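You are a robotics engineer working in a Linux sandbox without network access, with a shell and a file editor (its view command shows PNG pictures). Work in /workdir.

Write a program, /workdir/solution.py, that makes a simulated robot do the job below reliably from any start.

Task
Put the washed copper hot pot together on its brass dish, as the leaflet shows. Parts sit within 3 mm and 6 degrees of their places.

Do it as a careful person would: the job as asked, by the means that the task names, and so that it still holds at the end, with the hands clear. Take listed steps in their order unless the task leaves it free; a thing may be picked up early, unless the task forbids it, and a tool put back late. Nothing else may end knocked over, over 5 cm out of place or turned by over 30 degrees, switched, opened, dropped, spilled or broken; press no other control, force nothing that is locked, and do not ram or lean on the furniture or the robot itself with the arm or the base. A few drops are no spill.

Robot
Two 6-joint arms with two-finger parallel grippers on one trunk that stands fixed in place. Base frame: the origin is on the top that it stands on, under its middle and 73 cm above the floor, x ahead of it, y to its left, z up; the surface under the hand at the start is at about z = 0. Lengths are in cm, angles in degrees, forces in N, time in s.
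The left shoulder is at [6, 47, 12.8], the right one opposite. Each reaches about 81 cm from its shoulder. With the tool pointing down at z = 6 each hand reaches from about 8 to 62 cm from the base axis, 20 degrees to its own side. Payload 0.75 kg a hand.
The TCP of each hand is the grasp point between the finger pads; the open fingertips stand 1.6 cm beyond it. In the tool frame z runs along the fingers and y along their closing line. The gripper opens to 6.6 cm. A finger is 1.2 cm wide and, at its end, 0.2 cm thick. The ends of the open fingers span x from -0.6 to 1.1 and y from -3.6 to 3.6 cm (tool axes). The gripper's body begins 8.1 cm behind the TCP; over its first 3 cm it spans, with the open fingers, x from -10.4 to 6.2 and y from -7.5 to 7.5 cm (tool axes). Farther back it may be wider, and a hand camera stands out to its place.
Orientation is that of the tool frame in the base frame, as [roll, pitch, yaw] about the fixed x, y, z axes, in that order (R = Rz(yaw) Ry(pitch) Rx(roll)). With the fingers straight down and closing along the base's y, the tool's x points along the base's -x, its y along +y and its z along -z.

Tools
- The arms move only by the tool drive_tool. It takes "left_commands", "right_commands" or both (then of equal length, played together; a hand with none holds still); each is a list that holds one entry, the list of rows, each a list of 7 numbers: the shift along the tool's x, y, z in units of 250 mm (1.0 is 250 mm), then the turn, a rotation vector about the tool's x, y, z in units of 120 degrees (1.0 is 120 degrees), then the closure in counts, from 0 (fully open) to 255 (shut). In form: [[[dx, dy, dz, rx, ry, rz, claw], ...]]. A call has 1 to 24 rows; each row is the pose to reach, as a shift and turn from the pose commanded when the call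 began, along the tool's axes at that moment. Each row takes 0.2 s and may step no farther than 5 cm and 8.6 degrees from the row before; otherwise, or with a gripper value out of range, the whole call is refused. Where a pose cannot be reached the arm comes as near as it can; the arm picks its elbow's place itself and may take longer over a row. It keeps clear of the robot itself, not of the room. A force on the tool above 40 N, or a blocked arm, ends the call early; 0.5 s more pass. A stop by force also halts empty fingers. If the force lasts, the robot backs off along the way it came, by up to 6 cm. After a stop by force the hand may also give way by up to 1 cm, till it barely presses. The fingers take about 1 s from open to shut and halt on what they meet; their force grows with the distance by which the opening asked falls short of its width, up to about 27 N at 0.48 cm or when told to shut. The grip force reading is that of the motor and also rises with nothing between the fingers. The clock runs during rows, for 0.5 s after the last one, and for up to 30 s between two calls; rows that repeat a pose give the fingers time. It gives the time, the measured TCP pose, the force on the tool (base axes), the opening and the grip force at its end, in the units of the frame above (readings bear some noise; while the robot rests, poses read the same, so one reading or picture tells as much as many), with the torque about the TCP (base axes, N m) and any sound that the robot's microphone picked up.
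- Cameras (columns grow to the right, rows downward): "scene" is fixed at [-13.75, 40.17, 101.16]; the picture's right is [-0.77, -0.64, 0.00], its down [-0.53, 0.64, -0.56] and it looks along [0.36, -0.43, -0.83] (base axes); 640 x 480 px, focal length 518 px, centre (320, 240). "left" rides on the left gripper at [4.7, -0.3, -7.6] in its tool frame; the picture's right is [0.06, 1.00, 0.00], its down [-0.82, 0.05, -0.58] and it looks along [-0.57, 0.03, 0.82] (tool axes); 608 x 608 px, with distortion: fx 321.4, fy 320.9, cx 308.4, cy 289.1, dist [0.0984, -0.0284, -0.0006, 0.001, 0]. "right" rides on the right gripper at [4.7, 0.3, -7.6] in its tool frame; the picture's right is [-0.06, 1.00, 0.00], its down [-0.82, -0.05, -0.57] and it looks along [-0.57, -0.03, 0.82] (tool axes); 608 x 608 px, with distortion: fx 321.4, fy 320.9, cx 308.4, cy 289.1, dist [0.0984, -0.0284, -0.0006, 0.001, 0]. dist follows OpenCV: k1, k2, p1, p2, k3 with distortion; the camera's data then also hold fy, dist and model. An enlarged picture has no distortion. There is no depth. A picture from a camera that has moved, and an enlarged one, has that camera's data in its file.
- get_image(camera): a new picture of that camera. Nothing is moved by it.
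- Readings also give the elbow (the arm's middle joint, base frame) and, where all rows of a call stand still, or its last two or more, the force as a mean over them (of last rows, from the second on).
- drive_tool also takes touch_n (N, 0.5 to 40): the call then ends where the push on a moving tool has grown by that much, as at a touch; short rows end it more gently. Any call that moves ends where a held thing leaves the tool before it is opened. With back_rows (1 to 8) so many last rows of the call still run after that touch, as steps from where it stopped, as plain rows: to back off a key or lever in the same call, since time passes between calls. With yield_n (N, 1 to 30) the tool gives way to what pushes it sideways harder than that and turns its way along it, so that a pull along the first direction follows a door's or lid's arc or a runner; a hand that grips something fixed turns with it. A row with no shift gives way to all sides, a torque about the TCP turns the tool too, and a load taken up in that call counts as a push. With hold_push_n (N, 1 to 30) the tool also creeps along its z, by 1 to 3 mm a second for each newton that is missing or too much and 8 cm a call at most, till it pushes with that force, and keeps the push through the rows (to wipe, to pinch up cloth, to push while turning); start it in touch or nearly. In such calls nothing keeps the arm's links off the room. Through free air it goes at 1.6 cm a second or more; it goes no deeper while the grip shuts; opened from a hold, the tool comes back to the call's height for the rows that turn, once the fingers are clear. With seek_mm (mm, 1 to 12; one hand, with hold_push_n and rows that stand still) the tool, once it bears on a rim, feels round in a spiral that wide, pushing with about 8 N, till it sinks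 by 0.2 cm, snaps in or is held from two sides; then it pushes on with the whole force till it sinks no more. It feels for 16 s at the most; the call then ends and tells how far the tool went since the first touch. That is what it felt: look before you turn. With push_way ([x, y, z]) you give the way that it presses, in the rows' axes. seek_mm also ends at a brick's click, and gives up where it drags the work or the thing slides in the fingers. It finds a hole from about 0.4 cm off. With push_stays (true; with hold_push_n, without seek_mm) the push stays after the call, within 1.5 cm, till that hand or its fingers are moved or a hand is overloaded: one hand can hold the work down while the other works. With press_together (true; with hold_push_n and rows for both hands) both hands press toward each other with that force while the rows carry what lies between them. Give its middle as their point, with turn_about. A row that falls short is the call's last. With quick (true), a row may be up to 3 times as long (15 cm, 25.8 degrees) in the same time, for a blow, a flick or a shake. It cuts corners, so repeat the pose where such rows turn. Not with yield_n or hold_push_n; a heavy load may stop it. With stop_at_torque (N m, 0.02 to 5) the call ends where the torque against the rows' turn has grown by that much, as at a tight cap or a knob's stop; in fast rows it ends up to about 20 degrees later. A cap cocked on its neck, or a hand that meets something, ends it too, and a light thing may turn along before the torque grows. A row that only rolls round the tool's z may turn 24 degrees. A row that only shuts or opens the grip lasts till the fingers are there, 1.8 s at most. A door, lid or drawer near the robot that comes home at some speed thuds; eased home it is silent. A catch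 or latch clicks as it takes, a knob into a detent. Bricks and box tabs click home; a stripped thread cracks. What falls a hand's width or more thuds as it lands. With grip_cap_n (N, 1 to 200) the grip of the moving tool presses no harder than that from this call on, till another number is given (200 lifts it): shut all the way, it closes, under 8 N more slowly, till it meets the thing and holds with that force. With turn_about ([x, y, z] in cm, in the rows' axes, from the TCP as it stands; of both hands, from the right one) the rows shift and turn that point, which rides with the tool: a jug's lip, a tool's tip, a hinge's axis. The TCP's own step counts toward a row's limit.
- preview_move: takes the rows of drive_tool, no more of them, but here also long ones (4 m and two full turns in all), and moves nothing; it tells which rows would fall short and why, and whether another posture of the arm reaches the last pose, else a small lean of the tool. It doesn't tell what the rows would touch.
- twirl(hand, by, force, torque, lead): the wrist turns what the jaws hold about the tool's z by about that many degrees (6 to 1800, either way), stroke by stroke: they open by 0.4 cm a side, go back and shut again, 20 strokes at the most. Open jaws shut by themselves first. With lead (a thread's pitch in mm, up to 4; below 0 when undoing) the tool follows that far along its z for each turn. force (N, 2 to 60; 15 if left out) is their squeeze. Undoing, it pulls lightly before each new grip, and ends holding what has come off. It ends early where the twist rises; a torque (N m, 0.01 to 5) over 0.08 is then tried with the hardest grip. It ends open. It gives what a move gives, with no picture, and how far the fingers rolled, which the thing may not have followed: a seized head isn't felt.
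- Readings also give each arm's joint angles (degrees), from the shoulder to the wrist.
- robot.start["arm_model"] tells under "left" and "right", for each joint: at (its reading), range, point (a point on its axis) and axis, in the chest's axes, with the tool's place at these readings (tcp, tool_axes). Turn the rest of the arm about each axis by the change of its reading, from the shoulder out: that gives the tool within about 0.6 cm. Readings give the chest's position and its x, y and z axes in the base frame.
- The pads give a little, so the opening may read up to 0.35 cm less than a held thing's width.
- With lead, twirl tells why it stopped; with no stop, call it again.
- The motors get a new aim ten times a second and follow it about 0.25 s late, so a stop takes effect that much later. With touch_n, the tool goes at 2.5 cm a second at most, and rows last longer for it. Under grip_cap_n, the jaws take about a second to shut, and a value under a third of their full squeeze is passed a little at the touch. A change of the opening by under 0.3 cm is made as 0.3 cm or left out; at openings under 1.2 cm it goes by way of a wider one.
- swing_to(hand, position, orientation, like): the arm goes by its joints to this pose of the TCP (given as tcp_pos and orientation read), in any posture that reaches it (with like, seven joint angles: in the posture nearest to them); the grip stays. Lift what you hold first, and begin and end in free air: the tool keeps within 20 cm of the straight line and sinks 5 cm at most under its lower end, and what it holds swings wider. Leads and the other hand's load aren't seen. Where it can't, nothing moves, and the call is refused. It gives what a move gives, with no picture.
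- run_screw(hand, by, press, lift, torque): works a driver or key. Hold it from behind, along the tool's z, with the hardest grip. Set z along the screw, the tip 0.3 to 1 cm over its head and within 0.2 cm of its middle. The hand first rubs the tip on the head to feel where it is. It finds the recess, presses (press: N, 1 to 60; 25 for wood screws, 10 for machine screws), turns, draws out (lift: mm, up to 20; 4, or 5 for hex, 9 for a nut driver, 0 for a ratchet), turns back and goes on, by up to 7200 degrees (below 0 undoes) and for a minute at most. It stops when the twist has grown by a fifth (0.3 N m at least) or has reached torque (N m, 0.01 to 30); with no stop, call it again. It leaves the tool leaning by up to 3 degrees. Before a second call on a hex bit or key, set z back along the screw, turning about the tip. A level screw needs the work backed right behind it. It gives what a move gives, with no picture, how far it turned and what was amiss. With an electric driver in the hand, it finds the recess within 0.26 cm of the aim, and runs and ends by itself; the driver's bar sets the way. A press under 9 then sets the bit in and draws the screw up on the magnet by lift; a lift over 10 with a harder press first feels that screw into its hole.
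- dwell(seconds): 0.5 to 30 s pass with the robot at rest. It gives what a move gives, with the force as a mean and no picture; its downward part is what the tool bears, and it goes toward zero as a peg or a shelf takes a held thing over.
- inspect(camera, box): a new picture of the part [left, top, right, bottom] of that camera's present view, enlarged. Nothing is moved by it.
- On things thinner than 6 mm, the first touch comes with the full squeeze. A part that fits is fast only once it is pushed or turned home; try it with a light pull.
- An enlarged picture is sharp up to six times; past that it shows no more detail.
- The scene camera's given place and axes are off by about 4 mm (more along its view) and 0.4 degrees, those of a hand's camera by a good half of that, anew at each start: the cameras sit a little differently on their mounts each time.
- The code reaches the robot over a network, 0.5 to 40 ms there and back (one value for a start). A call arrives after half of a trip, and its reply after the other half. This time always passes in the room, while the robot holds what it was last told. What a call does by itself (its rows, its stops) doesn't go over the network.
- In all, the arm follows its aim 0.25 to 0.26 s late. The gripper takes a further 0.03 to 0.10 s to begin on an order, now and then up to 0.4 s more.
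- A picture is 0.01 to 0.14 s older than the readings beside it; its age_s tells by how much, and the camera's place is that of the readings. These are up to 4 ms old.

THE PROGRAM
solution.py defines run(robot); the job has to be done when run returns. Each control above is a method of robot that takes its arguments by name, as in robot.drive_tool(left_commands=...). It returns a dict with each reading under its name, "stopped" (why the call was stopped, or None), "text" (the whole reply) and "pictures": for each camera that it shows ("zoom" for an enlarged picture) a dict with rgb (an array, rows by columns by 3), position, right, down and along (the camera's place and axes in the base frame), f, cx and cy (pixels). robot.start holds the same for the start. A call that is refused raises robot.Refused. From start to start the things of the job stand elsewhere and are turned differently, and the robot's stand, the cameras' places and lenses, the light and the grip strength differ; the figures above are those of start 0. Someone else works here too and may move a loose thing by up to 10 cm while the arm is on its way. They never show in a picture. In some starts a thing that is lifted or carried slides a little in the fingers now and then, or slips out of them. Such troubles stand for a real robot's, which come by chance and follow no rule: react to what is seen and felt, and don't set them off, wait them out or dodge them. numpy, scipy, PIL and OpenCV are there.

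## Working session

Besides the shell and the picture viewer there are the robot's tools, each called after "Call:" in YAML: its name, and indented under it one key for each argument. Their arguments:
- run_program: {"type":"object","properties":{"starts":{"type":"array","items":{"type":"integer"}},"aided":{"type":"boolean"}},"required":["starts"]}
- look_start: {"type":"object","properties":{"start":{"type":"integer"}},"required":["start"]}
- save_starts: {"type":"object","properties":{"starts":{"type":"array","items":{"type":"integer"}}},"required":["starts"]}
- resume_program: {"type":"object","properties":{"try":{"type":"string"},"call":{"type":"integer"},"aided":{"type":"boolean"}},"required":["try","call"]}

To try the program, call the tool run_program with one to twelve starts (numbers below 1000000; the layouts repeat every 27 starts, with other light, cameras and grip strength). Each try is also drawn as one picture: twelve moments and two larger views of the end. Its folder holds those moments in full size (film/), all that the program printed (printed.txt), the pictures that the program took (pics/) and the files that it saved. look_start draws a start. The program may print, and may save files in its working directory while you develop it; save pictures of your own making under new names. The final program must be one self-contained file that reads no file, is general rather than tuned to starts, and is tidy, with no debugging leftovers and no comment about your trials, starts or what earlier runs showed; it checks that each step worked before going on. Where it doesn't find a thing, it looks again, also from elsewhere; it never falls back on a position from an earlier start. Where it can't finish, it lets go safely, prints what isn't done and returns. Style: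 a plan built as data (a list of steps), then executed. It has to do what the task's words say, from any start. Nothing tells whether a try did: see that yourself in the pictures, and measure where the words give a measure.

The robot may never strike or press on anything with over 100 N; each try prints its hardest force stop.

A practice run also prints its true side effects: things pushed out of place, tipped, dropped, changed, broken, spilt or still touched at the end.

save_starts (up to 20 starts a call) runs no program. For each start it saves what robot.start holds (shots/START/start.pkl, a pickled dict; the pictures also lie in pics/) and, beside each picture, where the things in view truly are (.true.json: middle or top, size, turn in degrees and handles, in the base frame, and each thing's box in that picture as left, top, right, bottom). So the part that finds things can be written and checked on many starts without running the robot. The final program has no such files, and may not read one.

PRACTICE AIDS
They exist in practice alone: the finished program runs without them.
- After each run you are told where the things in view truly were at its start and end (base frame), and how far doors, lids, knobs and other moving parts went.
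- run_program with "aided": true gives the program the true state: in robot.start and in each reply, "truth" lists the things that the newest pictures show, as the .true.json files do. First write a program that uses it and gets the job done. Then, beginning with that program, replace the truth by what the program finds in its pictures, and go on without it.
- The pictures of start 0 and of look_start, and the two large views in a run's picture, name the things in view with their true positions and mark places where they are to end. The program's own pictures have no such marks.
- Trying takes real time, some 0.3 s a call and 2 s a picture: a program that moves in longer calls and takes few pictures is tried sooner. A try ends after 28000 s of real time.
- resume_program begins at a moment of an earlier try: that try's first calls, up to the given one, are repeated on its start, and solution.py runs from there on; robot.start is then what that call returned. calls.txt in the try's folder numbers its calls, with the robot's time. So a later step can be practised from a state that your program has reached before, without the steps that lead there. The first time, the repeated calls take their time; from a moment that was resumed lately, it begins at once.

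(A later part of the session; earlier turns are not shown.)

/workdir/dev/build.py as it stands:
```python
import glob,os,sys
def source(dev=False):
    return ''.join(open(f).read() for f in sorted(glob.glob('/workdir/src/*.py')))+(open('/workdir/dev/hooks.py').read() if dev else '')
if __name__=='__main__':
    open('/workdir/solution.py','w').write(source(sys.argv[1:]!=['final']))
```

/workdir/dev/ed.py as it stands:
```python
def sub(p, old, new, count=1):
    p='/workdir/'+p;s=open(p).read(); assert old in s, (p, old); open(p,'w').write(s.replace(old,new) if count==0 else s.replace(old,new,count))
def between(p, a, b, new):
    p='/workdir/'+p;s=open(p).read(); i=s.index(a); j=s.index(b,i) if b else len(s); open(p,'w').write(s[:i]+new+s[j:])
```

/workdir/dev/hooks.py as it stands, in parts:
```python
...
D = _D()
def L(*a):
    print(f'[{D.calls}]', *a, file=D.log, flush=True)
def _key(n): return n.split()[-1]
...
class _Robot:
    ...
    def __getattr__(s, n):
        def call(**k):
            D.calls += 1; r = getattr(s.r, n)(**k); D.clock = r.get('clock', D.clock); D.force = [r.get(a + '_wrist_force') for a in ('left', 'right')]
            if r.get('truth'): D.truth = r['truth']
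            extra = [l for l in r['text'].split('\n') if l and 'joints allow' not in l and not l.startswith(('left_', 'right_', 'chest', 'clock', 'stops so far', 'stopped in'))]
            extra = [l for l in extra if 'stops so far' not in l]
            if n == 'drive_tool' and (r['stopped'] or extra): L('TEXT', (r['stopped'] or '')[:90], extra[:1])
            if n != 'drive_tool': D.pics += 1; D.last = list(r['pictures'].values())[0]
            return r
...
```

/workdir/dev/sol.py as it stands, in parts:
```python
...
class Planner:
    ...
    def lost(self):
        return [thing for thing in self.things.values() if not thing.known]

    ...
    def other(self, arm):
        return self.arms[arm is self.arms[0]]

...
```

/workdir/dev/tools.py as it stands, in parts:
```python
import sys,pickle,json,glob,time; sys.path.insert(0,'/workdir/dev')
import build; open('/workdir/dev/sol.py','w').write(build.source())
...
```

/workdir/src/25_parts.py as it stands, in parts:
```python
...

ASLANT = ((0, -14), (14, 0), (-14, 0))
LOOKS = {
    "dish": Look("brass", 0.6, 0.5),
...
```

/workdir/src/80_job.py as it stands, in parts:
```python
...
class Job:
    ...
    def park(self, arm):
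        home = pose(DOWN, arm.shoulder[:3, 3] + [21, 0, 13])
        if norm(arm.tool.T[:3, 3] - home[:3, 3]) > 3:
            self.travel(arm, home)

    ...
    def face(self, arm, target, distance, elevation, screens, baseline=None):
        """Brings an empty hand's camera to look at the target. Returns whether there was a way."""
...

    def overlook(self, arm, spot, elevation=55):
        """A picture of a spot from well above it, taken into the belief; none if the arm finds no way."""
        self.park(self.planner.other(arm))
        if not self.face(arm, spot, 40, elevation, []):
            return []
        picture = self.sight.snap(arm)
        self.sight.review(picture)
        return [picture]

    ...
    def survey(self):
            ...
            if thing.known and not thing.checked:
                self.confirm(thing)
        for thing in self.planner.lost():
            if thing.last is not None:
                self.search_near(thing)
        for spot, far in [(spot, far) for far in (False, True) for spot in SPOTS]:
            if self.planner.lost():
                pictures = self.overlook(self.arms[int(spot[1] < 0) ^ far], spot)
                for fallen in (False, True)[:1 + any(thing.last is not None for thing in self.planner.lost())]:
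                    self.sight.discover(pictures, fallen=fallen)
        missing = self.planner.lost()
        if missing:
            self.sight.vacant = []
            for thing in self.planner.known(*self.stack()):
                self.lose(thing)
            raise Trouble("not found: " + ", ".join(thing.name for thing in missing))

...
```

```bash
cd /workdir; export OMP_NUM_THREADS=1; grep -n "overlook(" src/*.py; cat > /tmp/e.py <<'EOF'
import sys; sys.path.insert(0,'/workdir/dev')
from ed import *
sub('src/25_parts.py','''ASLANT = ((0, -14), (14, 0), (-14, 0))
''','')
sub('src/25_parts.py','ASLANT','((0, -14),)',0)
sub('src/80_job.py','''    def overlook(self, arm, spot, elevation=55):
        """A picture of a spot from well above it, taken into the belief; none if the arm finds no way."""
        self.park(self.planner.other(arm))
        if not self.face(arm, spot, 40, elevation, []):
''','''    def overlook(self, arm, spot):
        """A picture of a spot from well above it, taken into the belief; none if the arm finds no way."""
        elevation = (55, 75, 40)[self.planner.setbacks // 2 % 3]
        self.park(self.planner.other(arm))
        if not self.face(arm, spot, 40, elevation, []):
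''')
sub('src/80_job.py','''[:1 + any(thing.last is not None for thing in self.planner.lost())]''','''[:1 + bool(self.planner.setbacks)]''')
EOF
python3 /tmp/e.py; sed -n '/^class Look/,/^}/p' src/25_parts.py; sed -n '/^class Step/,$p' src/25_parts.py; diff -r src /tmp/src_035
```

```text
src/80_job.py:58:    def overlook(self, arm, spot, elevation=55):
src/80_job.py:69:        pictures = self.overlook(self.nearest(thing.middle)[0], thing.middle)
src/80_job.py:88:            self.sight.discover(self.overlook(self.uncalibrated[0], self.things["dish"].T[:3, 3]))
src/80_job.py:98:                pictures = self.overlook(self.arms[int(spot[1] < 0) ^ far], spot)
src/80_job.py:113:            pictures = [] if thing.known else self.overlook(arm, place)
class Look(NamedTuple):
    """How a part is told from other things."""
    colour: str
    share: float            # the share of its outline that has that colour
    sure: float             # the likeness from which a match counts
    leans: tuple = ()       # roll and pitch in which it may lean on an edge of the board
    plain: tuple = None     # radius and height of a face that is evenly lit
    faint: float = 0.3      # the least support that its edges find in the shade of a hand


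LOOKS = {
    "dish": Look("brass", 0.6, 0.5),
    "pan": Look("black", 0.6, 0.56, ((0, -14),), faint=0.19),
    "grate": Look("black", 0.6, 0.6, ((0, -14),), (2.3, 1.6), faint=0.23),
    "pedestal": Look("copper", 0.45, 0.51),
    "pot": Look("copper", 0.12, 0.45),
    "lid": Look("copper", 0.55, 0.54),
    "pipe": Look("copper", 0.6, 0.57, ((0, -14),)),
    "damper": Look("brass", 0.3, 0.5, ((0, -14), (0, -28), (22, 0), (-22, 0))),
}
class Step(NamedTuple):
    """A part goes on another."""
    part: str
    on: str
    rise: float         # how high it sits there
    high: float         # how far over that it arrives
    low: float          # and is lined up
    aside: float = 0.0  # how far from the middle it arrives
    yaw: float = None   # its turn, where that matters
    plumb: bool = False     # whether the stack is measured anew before it


PLAN = [
    Step("pan", "dish", 0.6, 3.2, 1.0),
    Step("grate", "pan", 1.8, 3.2, 1.25),
    Step("pedestal", "dish", 0.6, 5.6, 1.1),
    Step("pot", "pedestal", 5.21, 3.2, 1.25),
    Step("lid 1", "pot", 5.1, 6.4, 1.3, aside=1.5, yaw=0, plumb=True),
    Step("lid 2", "pot", 5.1, 6.4, 1.3, aside=1.5, yaw=180),
    Step("pipe", "pot", 7.75, 4.5, 2.7, plumb=True),
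    Step("damper", "pipe", 5.8, 3.0, 1.25),
]
diff -r src/25_parts.py /tmp/src_035/25_parts.py
44c44
<     leans: tuple = ()       # roll and pitch in which it may lean on an edge of the board
---
>     tilts: tuple = (0,)     # how it may lean on the board's edge
51,52c51,52
<     "pan": Look("black", 0.6, 0.56, ((0, -14),), faint=0.19),
<     "grate": Look("black", 0.6, 0.6, ((0, -14),), (2.3, 1.6), faint=0.23),
---
>     "pan": Look("black", 0.6, 0.56, (0, -14), faint=0.19),
>     "grate": Look("black", 0.6, 0.6, (0, -14), (2.3, 1.6), faint=0.23),
56,57c56,57
<     "pipe": Look("copper", 0.6, 0.57, ((0, -14),)),
<     "damper": Look("brass", 0.3, 0.5, ((0, -14), (0, -28), (22, 0), (-22, 0))),
---
>     "pipe": Look("copper", 0.6, 0.57, (0, -14)),
>     "damper": Look("brass", 0.3, 0.5, (0, -14, -28)),
98d97
<     plumb: bool = False     # whether the stack is measured anew before it
106c105
<     Step("lid 1", "pot", 5.1, 6.4, 1.3, aside=1.5, yaw=0, plumb=True),
---
>     Step("lid 1", "pot", 5.1, 6.4, 1.3, aside=1.5, yaw=0),
108c107
<     Step("pipe", "pot", 7.75, 4.5, 2.7, plumb=True),
---
>     Step("pipe", "pot", 7.75, 4.5, 2.7),
diff -r src/70_sight.py /tmp/src_035/70_sight.py
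6c6
<     """The turns in which a part may rest: standing, leaning on an edge of the board, or after a fall."""
---
>     """The turns in which a part may rest: standing, leaning on the board's edge, or after a fall."""
11c11
<     return turn(np.radians([(0, 0, 0)] + [(roll, pitch, 0) for roll, pitch in LOOKS[kind].leans]))
---
>     return about(1, np.array(LOOKS[kind].tilts))
diff -r src/80_job.py /tmp/src_035/80_job.py
58c58
<     def overlook(self, arm, spot):
---
>     def overlook(self, arm, spot, elevation=55):
60d59
<         elevation = (55, 75, 40)[self.planner.setbacks // 2 % 3]
100c99
<                 for fallen in (False, True)[:1 + bool(self.planner.setbacks)]:
---
>                 for fallen in (False, True)[:1 + any(thing.last is not None for thing in self.planner.lost())]:
179,191d177
<     def plumb(self):
<         """Measures from two sides how far the stacked parts stand off the dish's axis."""
<         dish, *parts = self.stack()
<         target = dish.middle + 5 * UP
<         for thing in parts:
<             thing.loosen(spread((0.1, 0.1, 0), 0))
<         for arm, baseline in zip(self.arms, np.array([(2, 2, 0), (2, -2, 0)])):
<             self.park(self.planner.other(arm))
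<             if self.face(arm, target, 30, 20, [], baseline):
<                 picture = self.sight.snap(arm, target, 15)
<                 for thing in sorted(self.stack(), key=lambda each: -each.core):
<                     self.sight.track(picture, thing)
< 
355,356d340
<         if step.plumb:
<             self.plumb()
```

```bash
cd /workdir; export OMP_NUM_THREADS=1; cat > /tmp/e.py <<'EOF'
import sys; sys.path.insert(0,'/workdir/dev')
from ed import *
between('src/25_parts.py','    rise: float ','\n\nPLAN','''    rise: float             # how high it sits there
    high: float             # how far over that it arrives
    low: float              # and is lined up
    aside: float = 0.0      # how far from the middle it arrives
    yaw: float = None       # its turn, where that matters
    plumb: bool = False     # whether the stack is measured anew before it
''')
EOF
python3 /tmp/e.py; python3 dev/build.py final; python3 -c "import solution"; awk 'length>132' solution.py | wc -l; wc solution.py; grep -n -E "open\(|import os|pickle|truth|DEV|EXPERIMENT|sleep" solution.py; python3 -m pyflakes solution.py 2>&1 | head; rm -rf /tmp/src_038; cp -r src /tmp/src_038; df -h /workdir | tail -1
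```

```text
0
 1789 10749 89358 solution.py
python3.13: No module named pyflakes
/dev/vda        252G   14G   69G  17% /
```

Call:
run_program:
  starts: [540,541,542,543,544,545,546,547,548,549,550,557]

```text
start 540: the program ran to its end; ended at 734 s after 368 calls; force stops 0; side effects: none; picture: runs/038_start540/film.png
truly, at the start (base frame, cm): brass dish middle [43.1, -15.2, 1.7], turned -90.0 degrees; ash pan middle [19.3, -2.8, 2.1], turned -56.0 degrees; charcoal grate middle [23.2, -29.6, 1.6], turned -54.0 degrees; copper pedestal middle [39.0, 0.8, 3.8], turned -48.0 degrees; copper pot middle [36.6, -50.9, 5.8], turned 1.0 degrees; half lid middle [49.8, 22.4, 2.3], turned 83.0 degrees; half lid middle [19.3, 22.4, 2.3], turned -163.0 degrees; chimney pipe middle [25.6, -18.6, 4.1], turned 153.0 degrees; damper middle [15.8, -62.5, 1.6], turned 100.0 degrees; white prep board middle [35.5, -14.1, 0.4], turned -89.0 degrees
truly, at the end (base frame, cm): brass dish middle [43.1, -15.2, 1.7], turned -90.0 degrees; copper pedestal middle [43.1, -15.1, 4.4], turned -59.0 degrees; copper pot middle [43.1, -15.2, 11.6], turned 20.0 degrees; half lid middle [41.5, -11.1, 13.3], turned 20.0 degrees; half lid middle [44.6, -19.4, 13.3], turned -159.0 degrees; chimney pipe middle [43.1, -15.3, 17.7], turned 143.0 degrees; damper middle [43.1, -15.3, 21.8], turned -63.0 degrees; white prep board middle [35.6, -14.1, 0.4], turned -89.0 degrees
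The hot pot stands assembled on its dish.

start 541: the program ran to its end; ended at 761 s after 378 calls; force stops 0; side effects: none; picture: runs/038_start541/film.png
truly, at the start (base frame, cm): brass dish middle [34.9, -0.7, 1.7], turned -91.0 degrees; ash pan middle [21.3, -2.6, 2.1], turned 113.0 degrees; charcoal grate middle [19.3, -12.0, 1.6], turned -179.0 degrees; copper pedestal middle [49.4, 5.7, 3.8], turned -97.0 degrees; copper pot middle [41.1, -24.3, 5.8], turned 76.0 degrees; half lid middle [45.3, 41.4, 2.3], turned 58.0 degrees; half lid middle [20.8, 38.6, 2.3], turned 101.0 degrees; chimney pipe middle [23.7, -36.1, 4.1], turned 112.0 degrees; damper middle [7.7, -27.4, 1.6], turned 122.0 degrees; white prep board middle [34.9, -0.7, 0.4], turned -91.0 degrees; hot pot leaflet middle [66.0, 0.4, 13.3], turned -92.0 degrees
truly, at the end (base frame, cm): brass dish middle [34.9, -0.7, 1.7], turned -91.0 degrees; ash pan middle [34.9, -0.7, 2.7], turned 118.0 degrees; copper pedestal middle [34.8, -0.6, 4.4], turned -99.0 degrees; copper pot middle [34.8, -0.6, 11.6], turned 30.0 degrees; half lid middle [32.6, 3.2, 13.3], turned 30.0 degrees; half lid middle [37.0, -4.5, 13.3], turned -150.0 degrees; chimney pipe middle [34.8, -0.7, 17.7], turned 36.0 degrees; damper middle [34.8, -0.7, 21.8], turned -13.0 degrees
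The hot pot stands assembled on its dish.

start 542: the program ran to its end; ended at 739 s after 370 calls; force stops 0; side effects: none; picture: runs/038_start542/film.png
truly, at the start (base frame, cm): brass dish middle [43.8, -1.5, 1.7], turned 78.0 degrees; ash pan middle [18.0, 25.6, 2.1], turned 125.0 degrees; charcoal grate middle [24.8, 2.5, 1.6], turned 138.0 degrees; copper pedestal middle [42.8, 18.7, 3.8], turned -107.0 degrees; copper pot middle [42.0, -30.4, 5.8], turned 77.0 degrees; half lid middle [42.0, 35.2, 2.3], turned 40.0 degrees; half lid middle [27.2, 34.2, 2.3], turned -89.0 degrees; chimney pipe middle [19.2, -9.3, 4.1], turned -24.0 degrees; damper middle [16.8, -19.4, 2.1], turned 133.0 degrees; white prep board middle [35.1, -0.1, 0.4], turned -89.0 degrees; hot pot leaflet middle [67.0, -8.0, 13.3], turned -92.0 degrees
truly, at the end (base frame, cm): brass dish middle [43.8, -1.5, 1.7], turned 78.0 degrees; copper pot middle [43.8, -1.5, 11.6], turned 125.0 degrees; half lid middle [40.3, -4.1, 13.3], turned 126.0 degrees; half lid middle [47.3, 1.0, 13.3], turned -55.0 degrees; chimney pipe middle [43.8, -1.4, 17.7], turned 42.0 degrees; damper middle [43.8, -1.5, 21.8], turned 6.0 degrees
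The hot pot stands assembled on its dish.

start 543: the program ran to its end; ended at 878 s after 427 calls; force stops 0; side effects: none; picture: runs/038_start543/film.png
truly, at the start (base frame, cm): brass dish middle [30.9, -1.8, 1.7], turned 0.0 degrees; ash pan middle [17.2, 8.5, 1.9], turned 18.0 degrees; charcoal grate middle [16.7, -1.9, 1.3], turned -104.0 degrees; copper pedestal middle [36.7, 17.9, 3.8], turned -57.0 degrees; copper pot middle [40.2, -26.2, 5.8], turned -90.0 degrees; half lid middle [36.6, 42.3, 2.3], turned -87.0 degrees; half lid middle [19.7, 33.3, 2.3], turned -122.0 degrees; chimney pipe middle [16.5, -13.9, 3.8], turned -125.0 degrees; damper middle [26.2, -45.5, 2.4], turned -42.0 degrees; white prep board middle [35.6, -0.7, 0.4], turned -90.0 degrees; hot pot leaflet middle [65.7, -1.2, 13.3], turned -92.0 degrees
truly, at the end (base frame, cm): brass dish middle [30.9, -1.8, 1.7], turned 0.0 degrees; copper pedestal middle [30.9, -1.8, 4.4], turned -11.0 degrees; copper pot middle [30.9, -1.8, 11.6], turned -63.0 degrees; half lid middle [27.0, -3.9, 13.3], turned 117.0 degrees; half lid middle [34.8, 0.2, 13.3], turned -63.0 degrees; chimney pipe middle [30.9, -1.8, 17.7], turned 116.0 degrees; damper middle [30.9, -1.9, 21.8], turned -107.0 degrees
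Setback: the grate left the fingers.
Setback: the pedestal left the fingers.
The hot pot stands assembled on its dish.

start 544: the program ran to its end; ended at 814 s after 409 calls; force stops 0; side effects: none; picture: runs/038_start544/film.png
truly, at the start (base frame, cm): brass dish middle [34.7, 7.3, 1.7], turned 0.0 degrees; ash pan middle [18.9, 21.6, 2.1], turned 25.0 degrees; charcoal grate middle [25.0, -12.5, 1.6], turned 134.0 degrees; copper pedestal middle [44.0, 26.7, 3.8], turned 170.0 degrees; copper pot middle [40.7, -24.5, 5.8], turned 99.0 degrees; half lid middle [43.0, 41.9, 2.3], turned 94.0 degrees; half lid middle [28.1, 35.5, 2.3], turned 54.0 degrees; chimney pipe middle [14.9, -12.5, 3.7], turned -68.0 degrees; damper middle [24.5, -32.0, 2.4], turned -142.0 degrees; white prep board middle [35.2, 9.8, 0.4], turned -92.0 degrees; hot pot leaflet middle [67.5, 13.4, 13.3], turned -91.0 degrees
truly, at the end (base frame, cm): brass dish middle [34.7, 7.3, 1.7], turned 0.0 degrees; copper pedestal middle [34.8, 7.3, 4.4], turned 141.0 degrees; copper pot middle [34.8, 7.4, 11.6], turned -166.0 degrees; half lid middle [35.8, 3.0, 13.3], turned -167.0 degrees; half lid middle [33.8, 11.7, 13.3], turned 13.0 degrees; chimney pipe middle [34.8, 7.3, 17.7], turned -38.0 degrees; damper middle [34.7, 7.3, 21.8], turned -24.0 degrees
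The hot pot stands assembled on its dish.

start 545: the program ran to its end; ended at 1111 s after 530 calls; force stops 0; side effects: none; picture: runs/038_start545/film.png
truly, at the start (base frame, cm): brass dish middle [35.5, 9.1, 1.7], turned -118.0 degrees; ash pan middle [11.6, 13.6, 1.3], turned -5.0 degrees; charcoal grate middle [15.0, -29.9, 1.2], turned 85.0 degrees; copper pedestal middle [29.8, 28.7, 3.8], turned 11.0 degrees; copper pot middle [38.9, -16.7, 5.8], turned -90.0 degrees; half lid middle [47.8, 46.9, 2.3], turned 174.0 degrees; half lid middle [23.1, 50.9, 2.3], turned 79.0 degrees; chimney pipe middle [24.5, -29.3, 4.1], turned -179.0 degrees; damper middle [20.2, -13.6, 2.4], turned -92.0 degrees; white prep board middle [34.5, 8.8, 0.4], turned -90.0 degrees; hot pot leaflet middle [65.0, 8.5, 13.3], turned -88.0 degrees
truly, at the end (base frame, cm): brass dish middle [35.5, 9.0, 1.7], turned -118.0 degrees; ash pan middle [35.5, 9.1, 2.7], turned 20.0 degrees; copper pedestal middle [35.6, 9.1, 4.4], turned -7.0 degrees; copper pot middle [35.6, 9.0, 11.6], turned -50.0 degrees; half lid middle [39.0, 11.8, 13.3], turned -51.0 degrees; half lid middle [32.1, 6.2, 13.3], turned 130.0 degrees; chimney pipe middle [35.5, 9.1, 17.7], turned -72.0 degrees; damper middle [35.6, 9.0, 21.8], turned -66.0 degrees
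Setback: the pot left the fingers.
Setback: the pot cannot be brought to its seat in this grip.
Setback: the pot left the fingers.
Setback: the pot left the fingers.
Setback: the pot left the fingers.
The hot pot stands assembled on its dish.

start 546: the program ran to its end; ended at 887 s after 428 calls; force stops 0; side effects: none; picture: runs/038_start546/film.png
truly, at the start (base frame, cm): brass dish middle [31.7, -21.5, 1.7], turned 123.0 degrees; ash pan middle [17.3, 1.1, 1.9], turned -170.0 degrees; charcoal grate middle [10.5, -21.5, 0.8], turned 126.0 degrees; copper pedestal middle [36.2, -1.0, 3.8], turned 96.0 degrees; copper pot middle [40.0, -46.5, 5.8], turned -90.0 degrees; half lid middle [49.0, 18.1, 2.3], turned -93.0 degrees; half lid middle [23.4, 17.0, 2.3], turned -171.0 degrees; chimney pipe middle [21.4, -48.0, 4.1], turned -90.0 degrees; damper middle [16.8, -59.8, 2.1], turned 40.0 degrees; white prep board middle [35.5, -21.0, 0.4], turned -90.0 degrees
truly, at the end (base frame, cm): brass dish middle [31.7, -21.5, 1.7], turned 123.0 degrees; ash pan middle [31.6, -21.4, 2.7], turned 82.0 degrees; copper pedestal middle [31.8, -21.4, 4.4], turned 82.0 degrees; copper pot middle [31.7, -21.4, 11.6], turned -71.0 degrees; half lid middle [35.8, -19.9, 13.3], turned -71.0 degrees; half lid middle [27.5, -22.8, 13.3], turned 109.0 degrees; chimney pipe middle [31.7, -21.4, 17.7], turned 110.0 degrees; damper middle [31.7, -21.4, 21.8], turned -68.0 degrees; white prep board middle [35.5, -21.0, 0.4], turned -90.0 degrees
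Setback: the pan left the fingers.
Setback: the pipe left the fingers.
The hot pot stands assembled on its dish.

start 547: the program ran to its end; ended at 873 s after 429 calls; force stops 0; side effects: none; picture: runs/038_start547/film.png
truly, at the start (base frame, cm): brass dish middle [41.6, 8.0, 1.7], turned 13.0 degrees; ash pan middle [16.6, 8.3, 1.8], turned 17.0 degrees; charcoal grate middle [18.1, -28.3, 1.6], turned 97.0 degrees; copper pedestal middle [46.7, 25.0, 3.8], turned -49.0 degrees; copper pot middle [42.9, -18.4, 5.8], turned 79.0 degrees; half lid middle [47.2, 44.6, 2.3], turned -30.0 degrees; half lid middle [17.1, 26.0, 2.2], turned -40.0 degrees; chimney pipe middle [12.9, -5.3, 3.3], turned -70.0 degrees; damper middle [6.0, -13.8, 1.6], turned 47.0 degrees; white prep board middle [35.5, 9.0, 0.4], turned -90.0 degrees; hot pot leaflet middle [66.1, 6.2, 13.3], turned -91.0 degrees
truly, at the end (base frame, cm): brass dish middle [41.6, 8.0, 1.7], turned 13.0 degrees; ash pan middle [41.6, 8.0, 2.7], turned 126.0 degrees; copper pedestal middle [41.5, 8.0, 4.4], turned -75.0 degrees; copper pot middle [41.5, 7.9, 11.6], turned 55.0 degrees; half lid middle [45.1, 5.5, 13.3], turned -125.0 degrees; half lid middle [38.0, 10.5, 13.3], turned 55.0 degrees; chimney pipe middle [41.5, 7.9, 17.7], turned -30.0 degrees; damper middle [41.5, 7.9, 21.8], turned 118.0 degrees
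The hot pot stands assembled on its dish.

start 548: the program ran to its end; ended at 816 s after 399 calls; force stops 0; side effects: none; picture: runs/038_start548/film.png
truly, at the start (base frame, cm): brass dish middle [37.6, -19.4, 1.7], turned 176.0 degrees; ash pan middle [13.7, 11.0, 1.8], turned 2.0 degrees; charcoal grate middle [18.6, -24.2, 1.6], turned -84.0 degrees; copper pedestal middle [30.8, -1.3, 3.8], turned -34.0 degrees; copper pot middle [39.4, -42.5, 5.8], turned -88.0 degrees; half lid middle [42.0, 23.1, 2.3], turned -62.0 degrees; half lid middle [20.4, 25.5, 2.3], turned -127.0 degrees; chimney pipe middle [20.0, -37.2, 4.1], turned -36.0 degrees; damper middle [20.2, -55.0, 2.4], turned -87.0 degrees; white prep board middle [33.8, -17.2, 0.4], turned -88.0 degrees; hot pot leaflet middle [65.7, -12.1, 13.3], turned -90.0 degrees
truly, at the end (base frame, cm): brass dish middle [37.6, -19.4, 1.7], turned 176.0 degrees; ash pan middle [37.7, -19.4, 2.7], turned -120.0 degrees; copper pedestal middle [37.7, -19.3, 4.4], turned -53.0 degrees; copper pot middle [37.7, -19.2, 11.6], turned -3.0 degrees; half lid middle [37.9, -14.9, 13.3], turned -3.0 degrees; half lid middle [37.4, -23.7, 13.3], turned 177.0 degrees; chimney pipe middle [37.7, -19.3, 17.7], turned -22.0 degrees; damper middle [37.7, -19.4, 21.8], turned -15.0 degrees; white prep board middle [33.8, -17.2, 0.4], turned -88.0 degrees
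The hot pot stands assembled on its dish.

start 549: the program ran to its end; ended at 1075 s after 511 calls; force stops 0; side effects: none; picture: runs/038_start549/film.png
truly, at the start (base frame, cm): brass dish middle [35.6, 6.6, 1.7], turned 98.0 degrees; ash pan middle [17.5, -0.3, 1.9], turned 166.0 degrees; charcoal grate middle [17.4, 13.5, 1.3], turned 173.0 degrees; copper pedestal middle [43.6, 24.5, 3.8], turned 25.0 degrees; copper pot middle [40.5, -15.1, 5.8], turned -90.0 degrees; half lid middle [43.3, 46.4, 2.3], turned -179.0 degrees; half lid middle [24.8, 38.4, 2.3], turned -68.0 degrees; chimney pipe middle [26.5, -11.1, 4.1], turned 30.0 degrees; damper middle [20.4, -36.4, 2.2], turned -48.0 degrees; white prep board middle [36.0, 10.4, 0.4], turned -90.0 degrees; hot pot leaflet middle [67.3, 7.1, 13.3], turned -89.0 degrees
truly, at the end (base frame, cm): brass dish middle [35.6, 6.6, 1.7], turned 98.0 degrees; copper pedestal middle [35.6, 6.6, 4.4], turned -4.0 degrees; copper pot middle [35.6, 6.7, 11.6], turned -57.0 degrees; half lid middle [31.9, 4.3, 13.3], turned 122.0 degrees; half lid middle [39.3, 9.1, 13.3], turned -58.0 degrees; chimney pipe middle [35.7, 6.6, 17.7], turned 17.0 degrees; damper middle [35.7, 6.6, 21.8], turned 163.0 degrees
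Setback: the pot cannot be brought to its seat in this grip.
Setback: the pot cannot be brought to its seat in this grip.
Setback: the lid 1 is not where it was.
Setback: the damper left the fingers.
The hot pot stands assembled on its dish.

start 550: the program ran to its end; ended at 779 s after 380 calls; force stops 0; side effects: none; picture: runs/038_start550/film.png
truly, at the start (base frame, cm): brass dish middle [34.6, 7.8, 1.7], turned 76.0 degrees; ash pan middle [21.9, 24.8, 2.1], turned -124.0 degrees; charcoal grate middle [19.8, -6.9, 1.6], turned 173.0 degrees; copper pedestal middle [46.6, 29.1, 3.8], turned -14.0 degrees; copper pot middle [39.3, -28.5, 5.8], turned 66.0 degrees; half lid middle [35.1, 50.4, 2.3], turned 24.0 degrees; half lid middle [23.8, 36.5, 2.3], turned -4.0 degrees; chimney pipe middle [12.8, -26.4, 3.7], turned -42.0 degrees; damper middle [17.4, -37.9, 2.1], turned -63.0 degrees; white prep board middle [33.4, 9.1, 0.4], turned -91.0 degrees; hot pot leaflet middle [64.2, 2.4, 13.3], turned -93.0 degrees
truly, at the end (base frame, cm): brass dish middle [34.6, 7.8, 1.7], turned 76.0 degrees; copper pedestal middle [34.7, 7.9, 4.4], turned -47.0 degrees; copper pot middle [34.6, 7.8, 11.6], turned 41.0 degrees; half lid middle [37.4, 4.5, 13.3], turned -139.0 degrees; half lid middle [31.6, 11.2, 13.3], turned 41.0 degrees; chimney pipe middle [34.7, 7.8, 17.7], turned -166.0 degrees; damper middle [34.6, 7.8, 21.8], turned 126.0 degrees
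The hot pot stands assembled on its dish.

start 557: the program ran to its end; ended at 871 s after 430 calls; force stops 0; side effects: none; picture: runs/038_start557/film.png
truly, at the start (base frame, cm): brass dish middle [38.4, -2.5, 1.7], turned 121.0 degrees; ash pan middle [15.2, 11.7, 1.3], turned -123.0 degrees; charcoal grate middle [18.1, -14.8, 1.6], turned 175.0 degrees; copper pedestal middle [48.8, 20.5, 3.8], turned -68.0 degrees; copper pot middle [43.1, -28.0, 5.8], turned 96.0 degrees; half lid middle [47.8, 43.7, 2.3], turned 90.0 degrees; half lid middle [26.7, 41.5, 2.3], turned 12.0 degrees; chimney pipe middle [23.4, -35.5, 4.1], turned -56.0 degrees; damper middle [26.3, -43.5, 2.1], turned -179.0 degrees; white prep board middle [35.3, 3.5, 0.4], turned -90.0 degrees; hot pot leaflet middle [67.5, 0.3, 13.3], turned -90.0 degrees
truly, at the end (base frame, cm): brass dish middle [38.5, -2.5, 1.7], turned 121.0 degrees; ash pan middle [38.5, -2.5, 2.7], turned -137.0 degrees; copper pedestal middle [38.5, -2.4, 4.4], turned -113.0 degrees; copper pot middle [38.4, -2.5, 11.6], turned 109.0 degrees; half lid middle [42.5, -1.1, 13.3], turned -71.0 degrees; half lid middle [34.3, -4.0, 13.3], turned 109.0 degrees; chimney pipe middle [38.5, -2.6, 17.7], turned 52.0 degrees; damper middle [38.5, -2.5, 21.8], turned -10.0 degrees
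The hot pot stands assembled on its dish.
```

View /workdir/runs/038_start545/film.png

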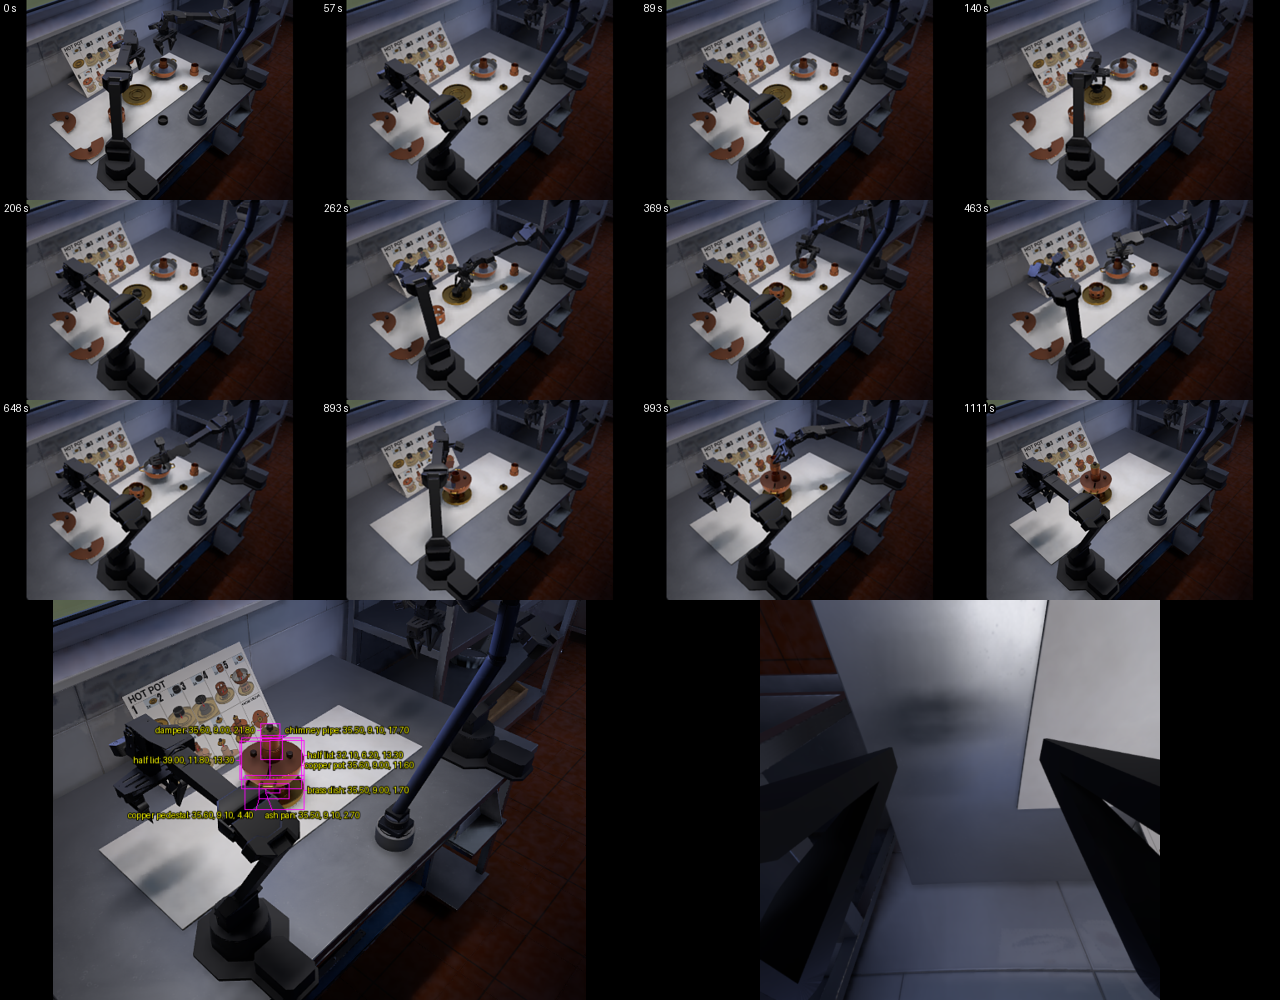

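```bash
cd /workdir; cp solution.py /tmp/final_038.py; sed -n 150,175p runs/038_start545/calls.txt; grep -l "pot left\|pot cannot" runs/0[23]*/printed.txt | xargs grep -c "pot left\|pot cannot"; grep -h "Setback" runs/03[0-8]*/printed.txt | sort | uniq -c | sort -rn; ls -d runs/03[0-8]* | wc -l
```

```text
150 326.7 s get_image
151 327.8 s drive_tool
152 329.7 s drive_tool
153 331.1 s drive_tool
154 331.1 s inspect
155 331.4 s get_image
156 334.8 s drive_tool
157 337.7 s drive_tool
158 341.3 s drive_tool
159 345.0 s drive_tool
160 345.1 s inspect
161 345.1 s inspect
162 345.2 s inspect
163 345.2 s inspect
164 350.1 s drive_tool
165 353.6 s drive_tool
166 353.6 s get_image
167 359.1 s drive_tool
168 361.7 s drive_tool
169 361.7 s get_image
170 366.4 s drive_tool
171 368.7 s drive_tool
172 370.4 s drive_tool
173 372.1 s drive_tool
174 374.8 s drive_tool
175 377.4 s drive_tool
runs/026_start235/printed.txt:1
runs/028_start235/printed.txt:1
runs/028_start255/printed.txt:1
runs/028_start262/printed.txt:1
runs/028_start282/printed.txt:1
runs/031_start302/printed.txt:1
runs/031_start307/printed.txt:2
runs/032_start329/printed.txt:1
runs/033_start403/printed.txt:1
runs/035_start425/printed.txt:1
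runs/036_start419/printed.txt:2
runs/036_start431/printed.txt:1
runs/038_start545/printed.txt:5
runs/038_start549/printed.txt:2
     11 Setback: the pot left the fingers.
     11 Setback: the damper is not where it was.
      7 Setback: no arm can move the pan from where it lies.
      5 Setback: the pot cannot be brought to its seat in this grip.
      5 Setback: the pan left the fingers.
      4 Setback: the lid 1 left the fingers.
      3 Setback: the pot is not where it was.
      3 Setback: the pipe left the fingers.
      3 Setback: the lid 1 is not where it was.
      3 Setback: the grate is not where it was.
      2 Setback: the pedestal left the fingers.
      2 Setback: the lid 2 is not where it was.
      2 Setback: the grate left the fingers.
      2 Setback: the fingers did not close on the pan.
      2 Setback: the damper left the fingers.
      2 Setback: not found: damper.
      1 Setback: the pot was not seen over its seat.
      1 Setback: the pot is turned otherwise than it seemed.
      1 Setback: the pan was not seen over its seat.
      1 Setback: the pan is not where it was.
      1 Setback: the lid 2 left the fingers.
      1 Setback: the grate does not sit right.
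      1 Setback: the fingers did not close on the grate.
      1 Setback: the damper cannot be brought to its seat in this grip.
91
```

```bash
cd /workdir; export OMP_NUM_THREADS=1; cat > /tmp/e.py <<'EOF'
import sys; sys.path.insert(0,'/workdir/dev')
from ed import *
sub('dev/hooks.py','''            if n != 'drive_tool': D.pics''','''            if n == 'drive_tool' and 'pot' in D.phase:
                a = list(k)[0].split('_')[0]; t = [t for t in r.get('truth') or [] if 'pot' == _key(t['name'])]
                L('     drive', a, len(list(k.values())[0][0]), 'open', r[a + '_opening'], 'grip', r[a + '_finger_force'], 'F', r[a + '_wrist_force'], 'tcp', r[a + '_tcp_pos'], [(x['centre'], x['tilt']) for x in t])
            if n != 'drive_tool': D.pics''')
EOF
python3 /tmp/e.py; python3 dev/build.py; for r in 036_start419 031_start307 035_start425 036_start431; do echo == $r; grep -E "PICK pot|PLACE pot|SETDOWN|TROUBLE|TEXT|ADOPT pot" runs/$r/log.txt | cut -c1-200; done
```

```text
== 036_start419
[6]  ADOPT pot scene [ 40.31 -37.39   5.3 ] tilt 0
[27] TEXT stopped in row 7 (right hand): the held thing left the tool; the commanded pose is now the []
[27] TROUBLE in place the pan left the fingers
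[79] TROUBLE in pick the grate is not where it was
[177] PICK pot right lean -40 [ 41.87 -37.81   0.85] tilt 0 q [  -6.   19.  104.   45.   67. -111.] t 355.7
[187] PLACE pot right
[193] TROUBLE in place the pot cannot be brought to its seat in this grip
[196] SETDOWN [ 46.2 -24.    0.8]
[209] PICK pot right lean -40 [ 46.39 -23.52   0.93] tilt 1 q [ 43.  25.  96. -49.  48.  91.] t 424.6
[220] PLACE pot right
[221] TEXT stopped in row 5 (right hand): the held thing left the tool; the commanded pose is now the []
[221] TROUBLE in place the pot left the fingers
[231]  ADOPT pot scene [ 46.13 -23.58   5.98] tilt 0
[233] PICK pot right lean -40 [ 46.22 -23.75   0.84] tilt 0 q [ 24.  18. 105.  37.  25. -50.] t 470.6
[243] PLACE pot right
[299] TEXT stopped in row 9 (left hand): the held thing left the tool; the commanded pose is now the  []
[299] TROUBLE in place the lid 1 left the fingers
== 031_start307
[6]  ADOPT pot scene [ 38.66 -28.68   5.82] tilt 0
[150] PICK pot right lean -50 [ 38.82 -28.21   0.85] tilt 0 q [   6.   22.  106.   55.   67. -119.] t 310.3
[160] PLACE pot right
[161] TEXT stopped in row 8 (right hand): the held thing left the tool; the commanded pose is now the []
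[161] TROUBLE in place the pot left the fingers
[170]  ADOPT pot scene [ 38.37 -28.49   5.78] tilt 0
[170] PICK pot right lean -50 [ 38.36 -28.48   0.81] tilt 0 q [ 51.  32.  90. -44.  86. 134.] t 353.1
[180] PLACE pot right
[182] TEXT stopped in row 4 (right hand): the held thing left the tool; the commanded pose is now the []
[182] TROUBLE in place the pot left the fingers
[190]  ADOPT pot scene [ 39.61 -19.7    5.68] tilt 0
[190] PICK pot right lean -50 [ 39.6  -19.7    0.71] tilt 0 q [ 58.  21. 108. -68.  47. 113.] t 396.3
[201] PLACE pot right
[378] TROUBLE in pick the damper is not where it was
[390] TROUBLE in pick the damper is not where it was
[418] TROUBLE in pick the damper is not where it was
[445] TROUBLE in pick the damper is not where it was
[473] TROUBLE in pick the damper is not where it was
[501] TROUBLE in pick the damper is not where it was
[528] TROUBLE in pick the damper is not where it was
== 035_start425
[6]  ADOPT pot scene [ 42.32 -32.89   5.82] tilt 0
[149] PICK pot right lean -30 [ 42.67 -32.82   0.82] tilt 0 q [ 35.  21.  97. -34.  65.  98.] t 310.4
[160] PLACE pot right
[161] TEXT stopped in row 5 (right hand): the held thing left the tool; the commanded pose is now the []
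[161] TROUBLE in place the pot left the fingers
[171]  ADOPT pot scene [ 42.38 -32.83   5.86] tilt 0
[173] PICK pot right lean -30 [ 42.38 -32.8    0.9 ] tilt 0 q [   7.   28.   87.   28.   80. -120.] t 355.8
[183] PLACE pot right
[227] SETDOWN [25.1 13.   0.8]
[293] TEXT stopped in row 6 (left hand): the held thing left the tool; the commanded pose is now the  []
[293] TROUBLE in pick the lid 2 left the fingers
== 036_start431
[6]  ADOPT pot scene [ 39.43 -35.97   5.36] tilt 1
[135] PICK pot right lean -20 [ 39.97 -36.44   0.74] tilt 0 q [ 25.   9. 109. -18.  53.  65.] t 271.9
[144] PLACE pot right
[145] TEXT stopped in row 6 (right hand): the held thing left the tool; the commanded pose is now the []
[145] TROUBLE in place the pot left the fingers
[153]  ADOPT pot scene [ 39.74 -36.66   5.72] tilt 0
[155] PICK pot right lean -20 [ 39.71 -36.54   0.83] tilt 0 q [   6.   20.   94.   21.   75. -122.] t 307.9
[167] PLACE pot right
[216] SETDOWN [27.6   8.33  0.8 ]
```

Call:
run_program:
  starts: [545,549]
  aided: true

```text
start 545: the program ran to its end; ended at 860 s after 429 calls; force stops 0; side effects: none; picture: runs/039_start545/film.png
truly, at the start (base frame, cm): brass dish middle [35.5, 9.1, 1.7], turned -118.0 degrees; ash pan middle [11.6, 13.6, 1.3], turned -5.0 degrees; charcoal grate middle [15.0, -29.9, 1.2], turned 85.0 degrees; copper pedestal middle [29.8, 28.7, 3.8], turned 11.0 degrees; copper pot middle [38.9, -16.7, 5.8], turned -90.0 degrees; half lid middle [47.8, 46.9, 2.3], turned 174.0 degrees; half lid middle [23.1, 50.9, 2.3], turned 79.0 degrees; chimney pipe middle [24.5, -29.3, 4.1], turned -179.0 degrees; damper middle [20.2, -13.6, 2.4], turned -92.0 degrees; white prep board middle [34.5, 8.8, 0.4], turned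 -90.0 degrees; hot pot leaflet middle [65.0, 8.5, 13.3], turned -88.0 degrees
truly, at the end (base frame, cm): brass dish middle [35.5, 9.1, 1.7], turned -118.0 degrees; ash pan middle [35.6, 9.1, 2.7], turned 23.0 degrees; copper pedestal middle [35.5, 9.0, 4.4], turned -9.0 degrees; copper pot middle [35.6, 9.1, 11.6], turned 13.0 degrees; half lid middle [36.5, 4.8, 13.3], turned -167.0 degrees; half lid middle [34.5, 13.3, 13.3], turned 13.0 degrees; chimney pipe middle [35.5, 9.0, 17.7], turned -70.0 degrees; damper middle [35.5, 9.0, 21.8], turned -64.0 degrees
Setback: the pot left the fingers.
The hot pot stands assembled on its dish.
calls 429 pics 158 wall 625 cpu 58 clock 860.0

start 549: the program ran to its end; ended at 859 s after 419 calls; force stops 0; side effects: none; picture: runs/039_start549/film.png
truly, at the start (base frame, cm): brass dish middle [35.6, 6.6, 1.7], turned 98.0 degrees; ash pan middle [17.5, -0.3, 1.9], turned 166.0 degrees; charcoal grate middle [17.4, 13.5, 1.3], turned 173.0 degrees; copper pedestal middle [43.6, 24.5, 3.8], turned 25.0 degrees; copper pot middle [40.5, -15.1, 5.8], turned -90.0 degrees; half lid middle [43.3, 46.4, 2.3], turned -179.0 degrees; half lid middle [24.8, 38.4, 2.3], turned -68.0 degrees; chimney pipe middle [26.5, -11.1, 4.1], turned 30.0 degrees; damper middle [20.4, -36.4, 2.2], turned -48.0 degrees; white prep board middle [36.0, 10.4, 0.4], turned -90.0 degrees; hot pot leaflet middle [67.3, 7.1, 13.3], turned -89.0 degrees
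truly, at the end (base frame, cm): brass dish middle [35.6, 6.6, 1.7], turned 98.0 degrees; copper pedestal middle [35.6, 6.6, 4.4], turned -2.0 degrees; copper pot middle [35.6, 6.7, 11.6], turned -26.0 degrees; half lid middle [33.8, 2.7, 13.3], turned 155.0 degrees; half lid middle [37.4, 10.7, 13.3], turned -26.0 degrees; chimney pipe middle [35.7, 6.7, 17.7], turned 17.0 degrees; damper middle [35.6, 6.6, 21.8], turned 120.0 degrees
Setback: the pot was not seen over its seat.
The hot pot stands assembled on its dish.
calls 419 pics 147 wall 632 cpu 53 clock 858.7
```

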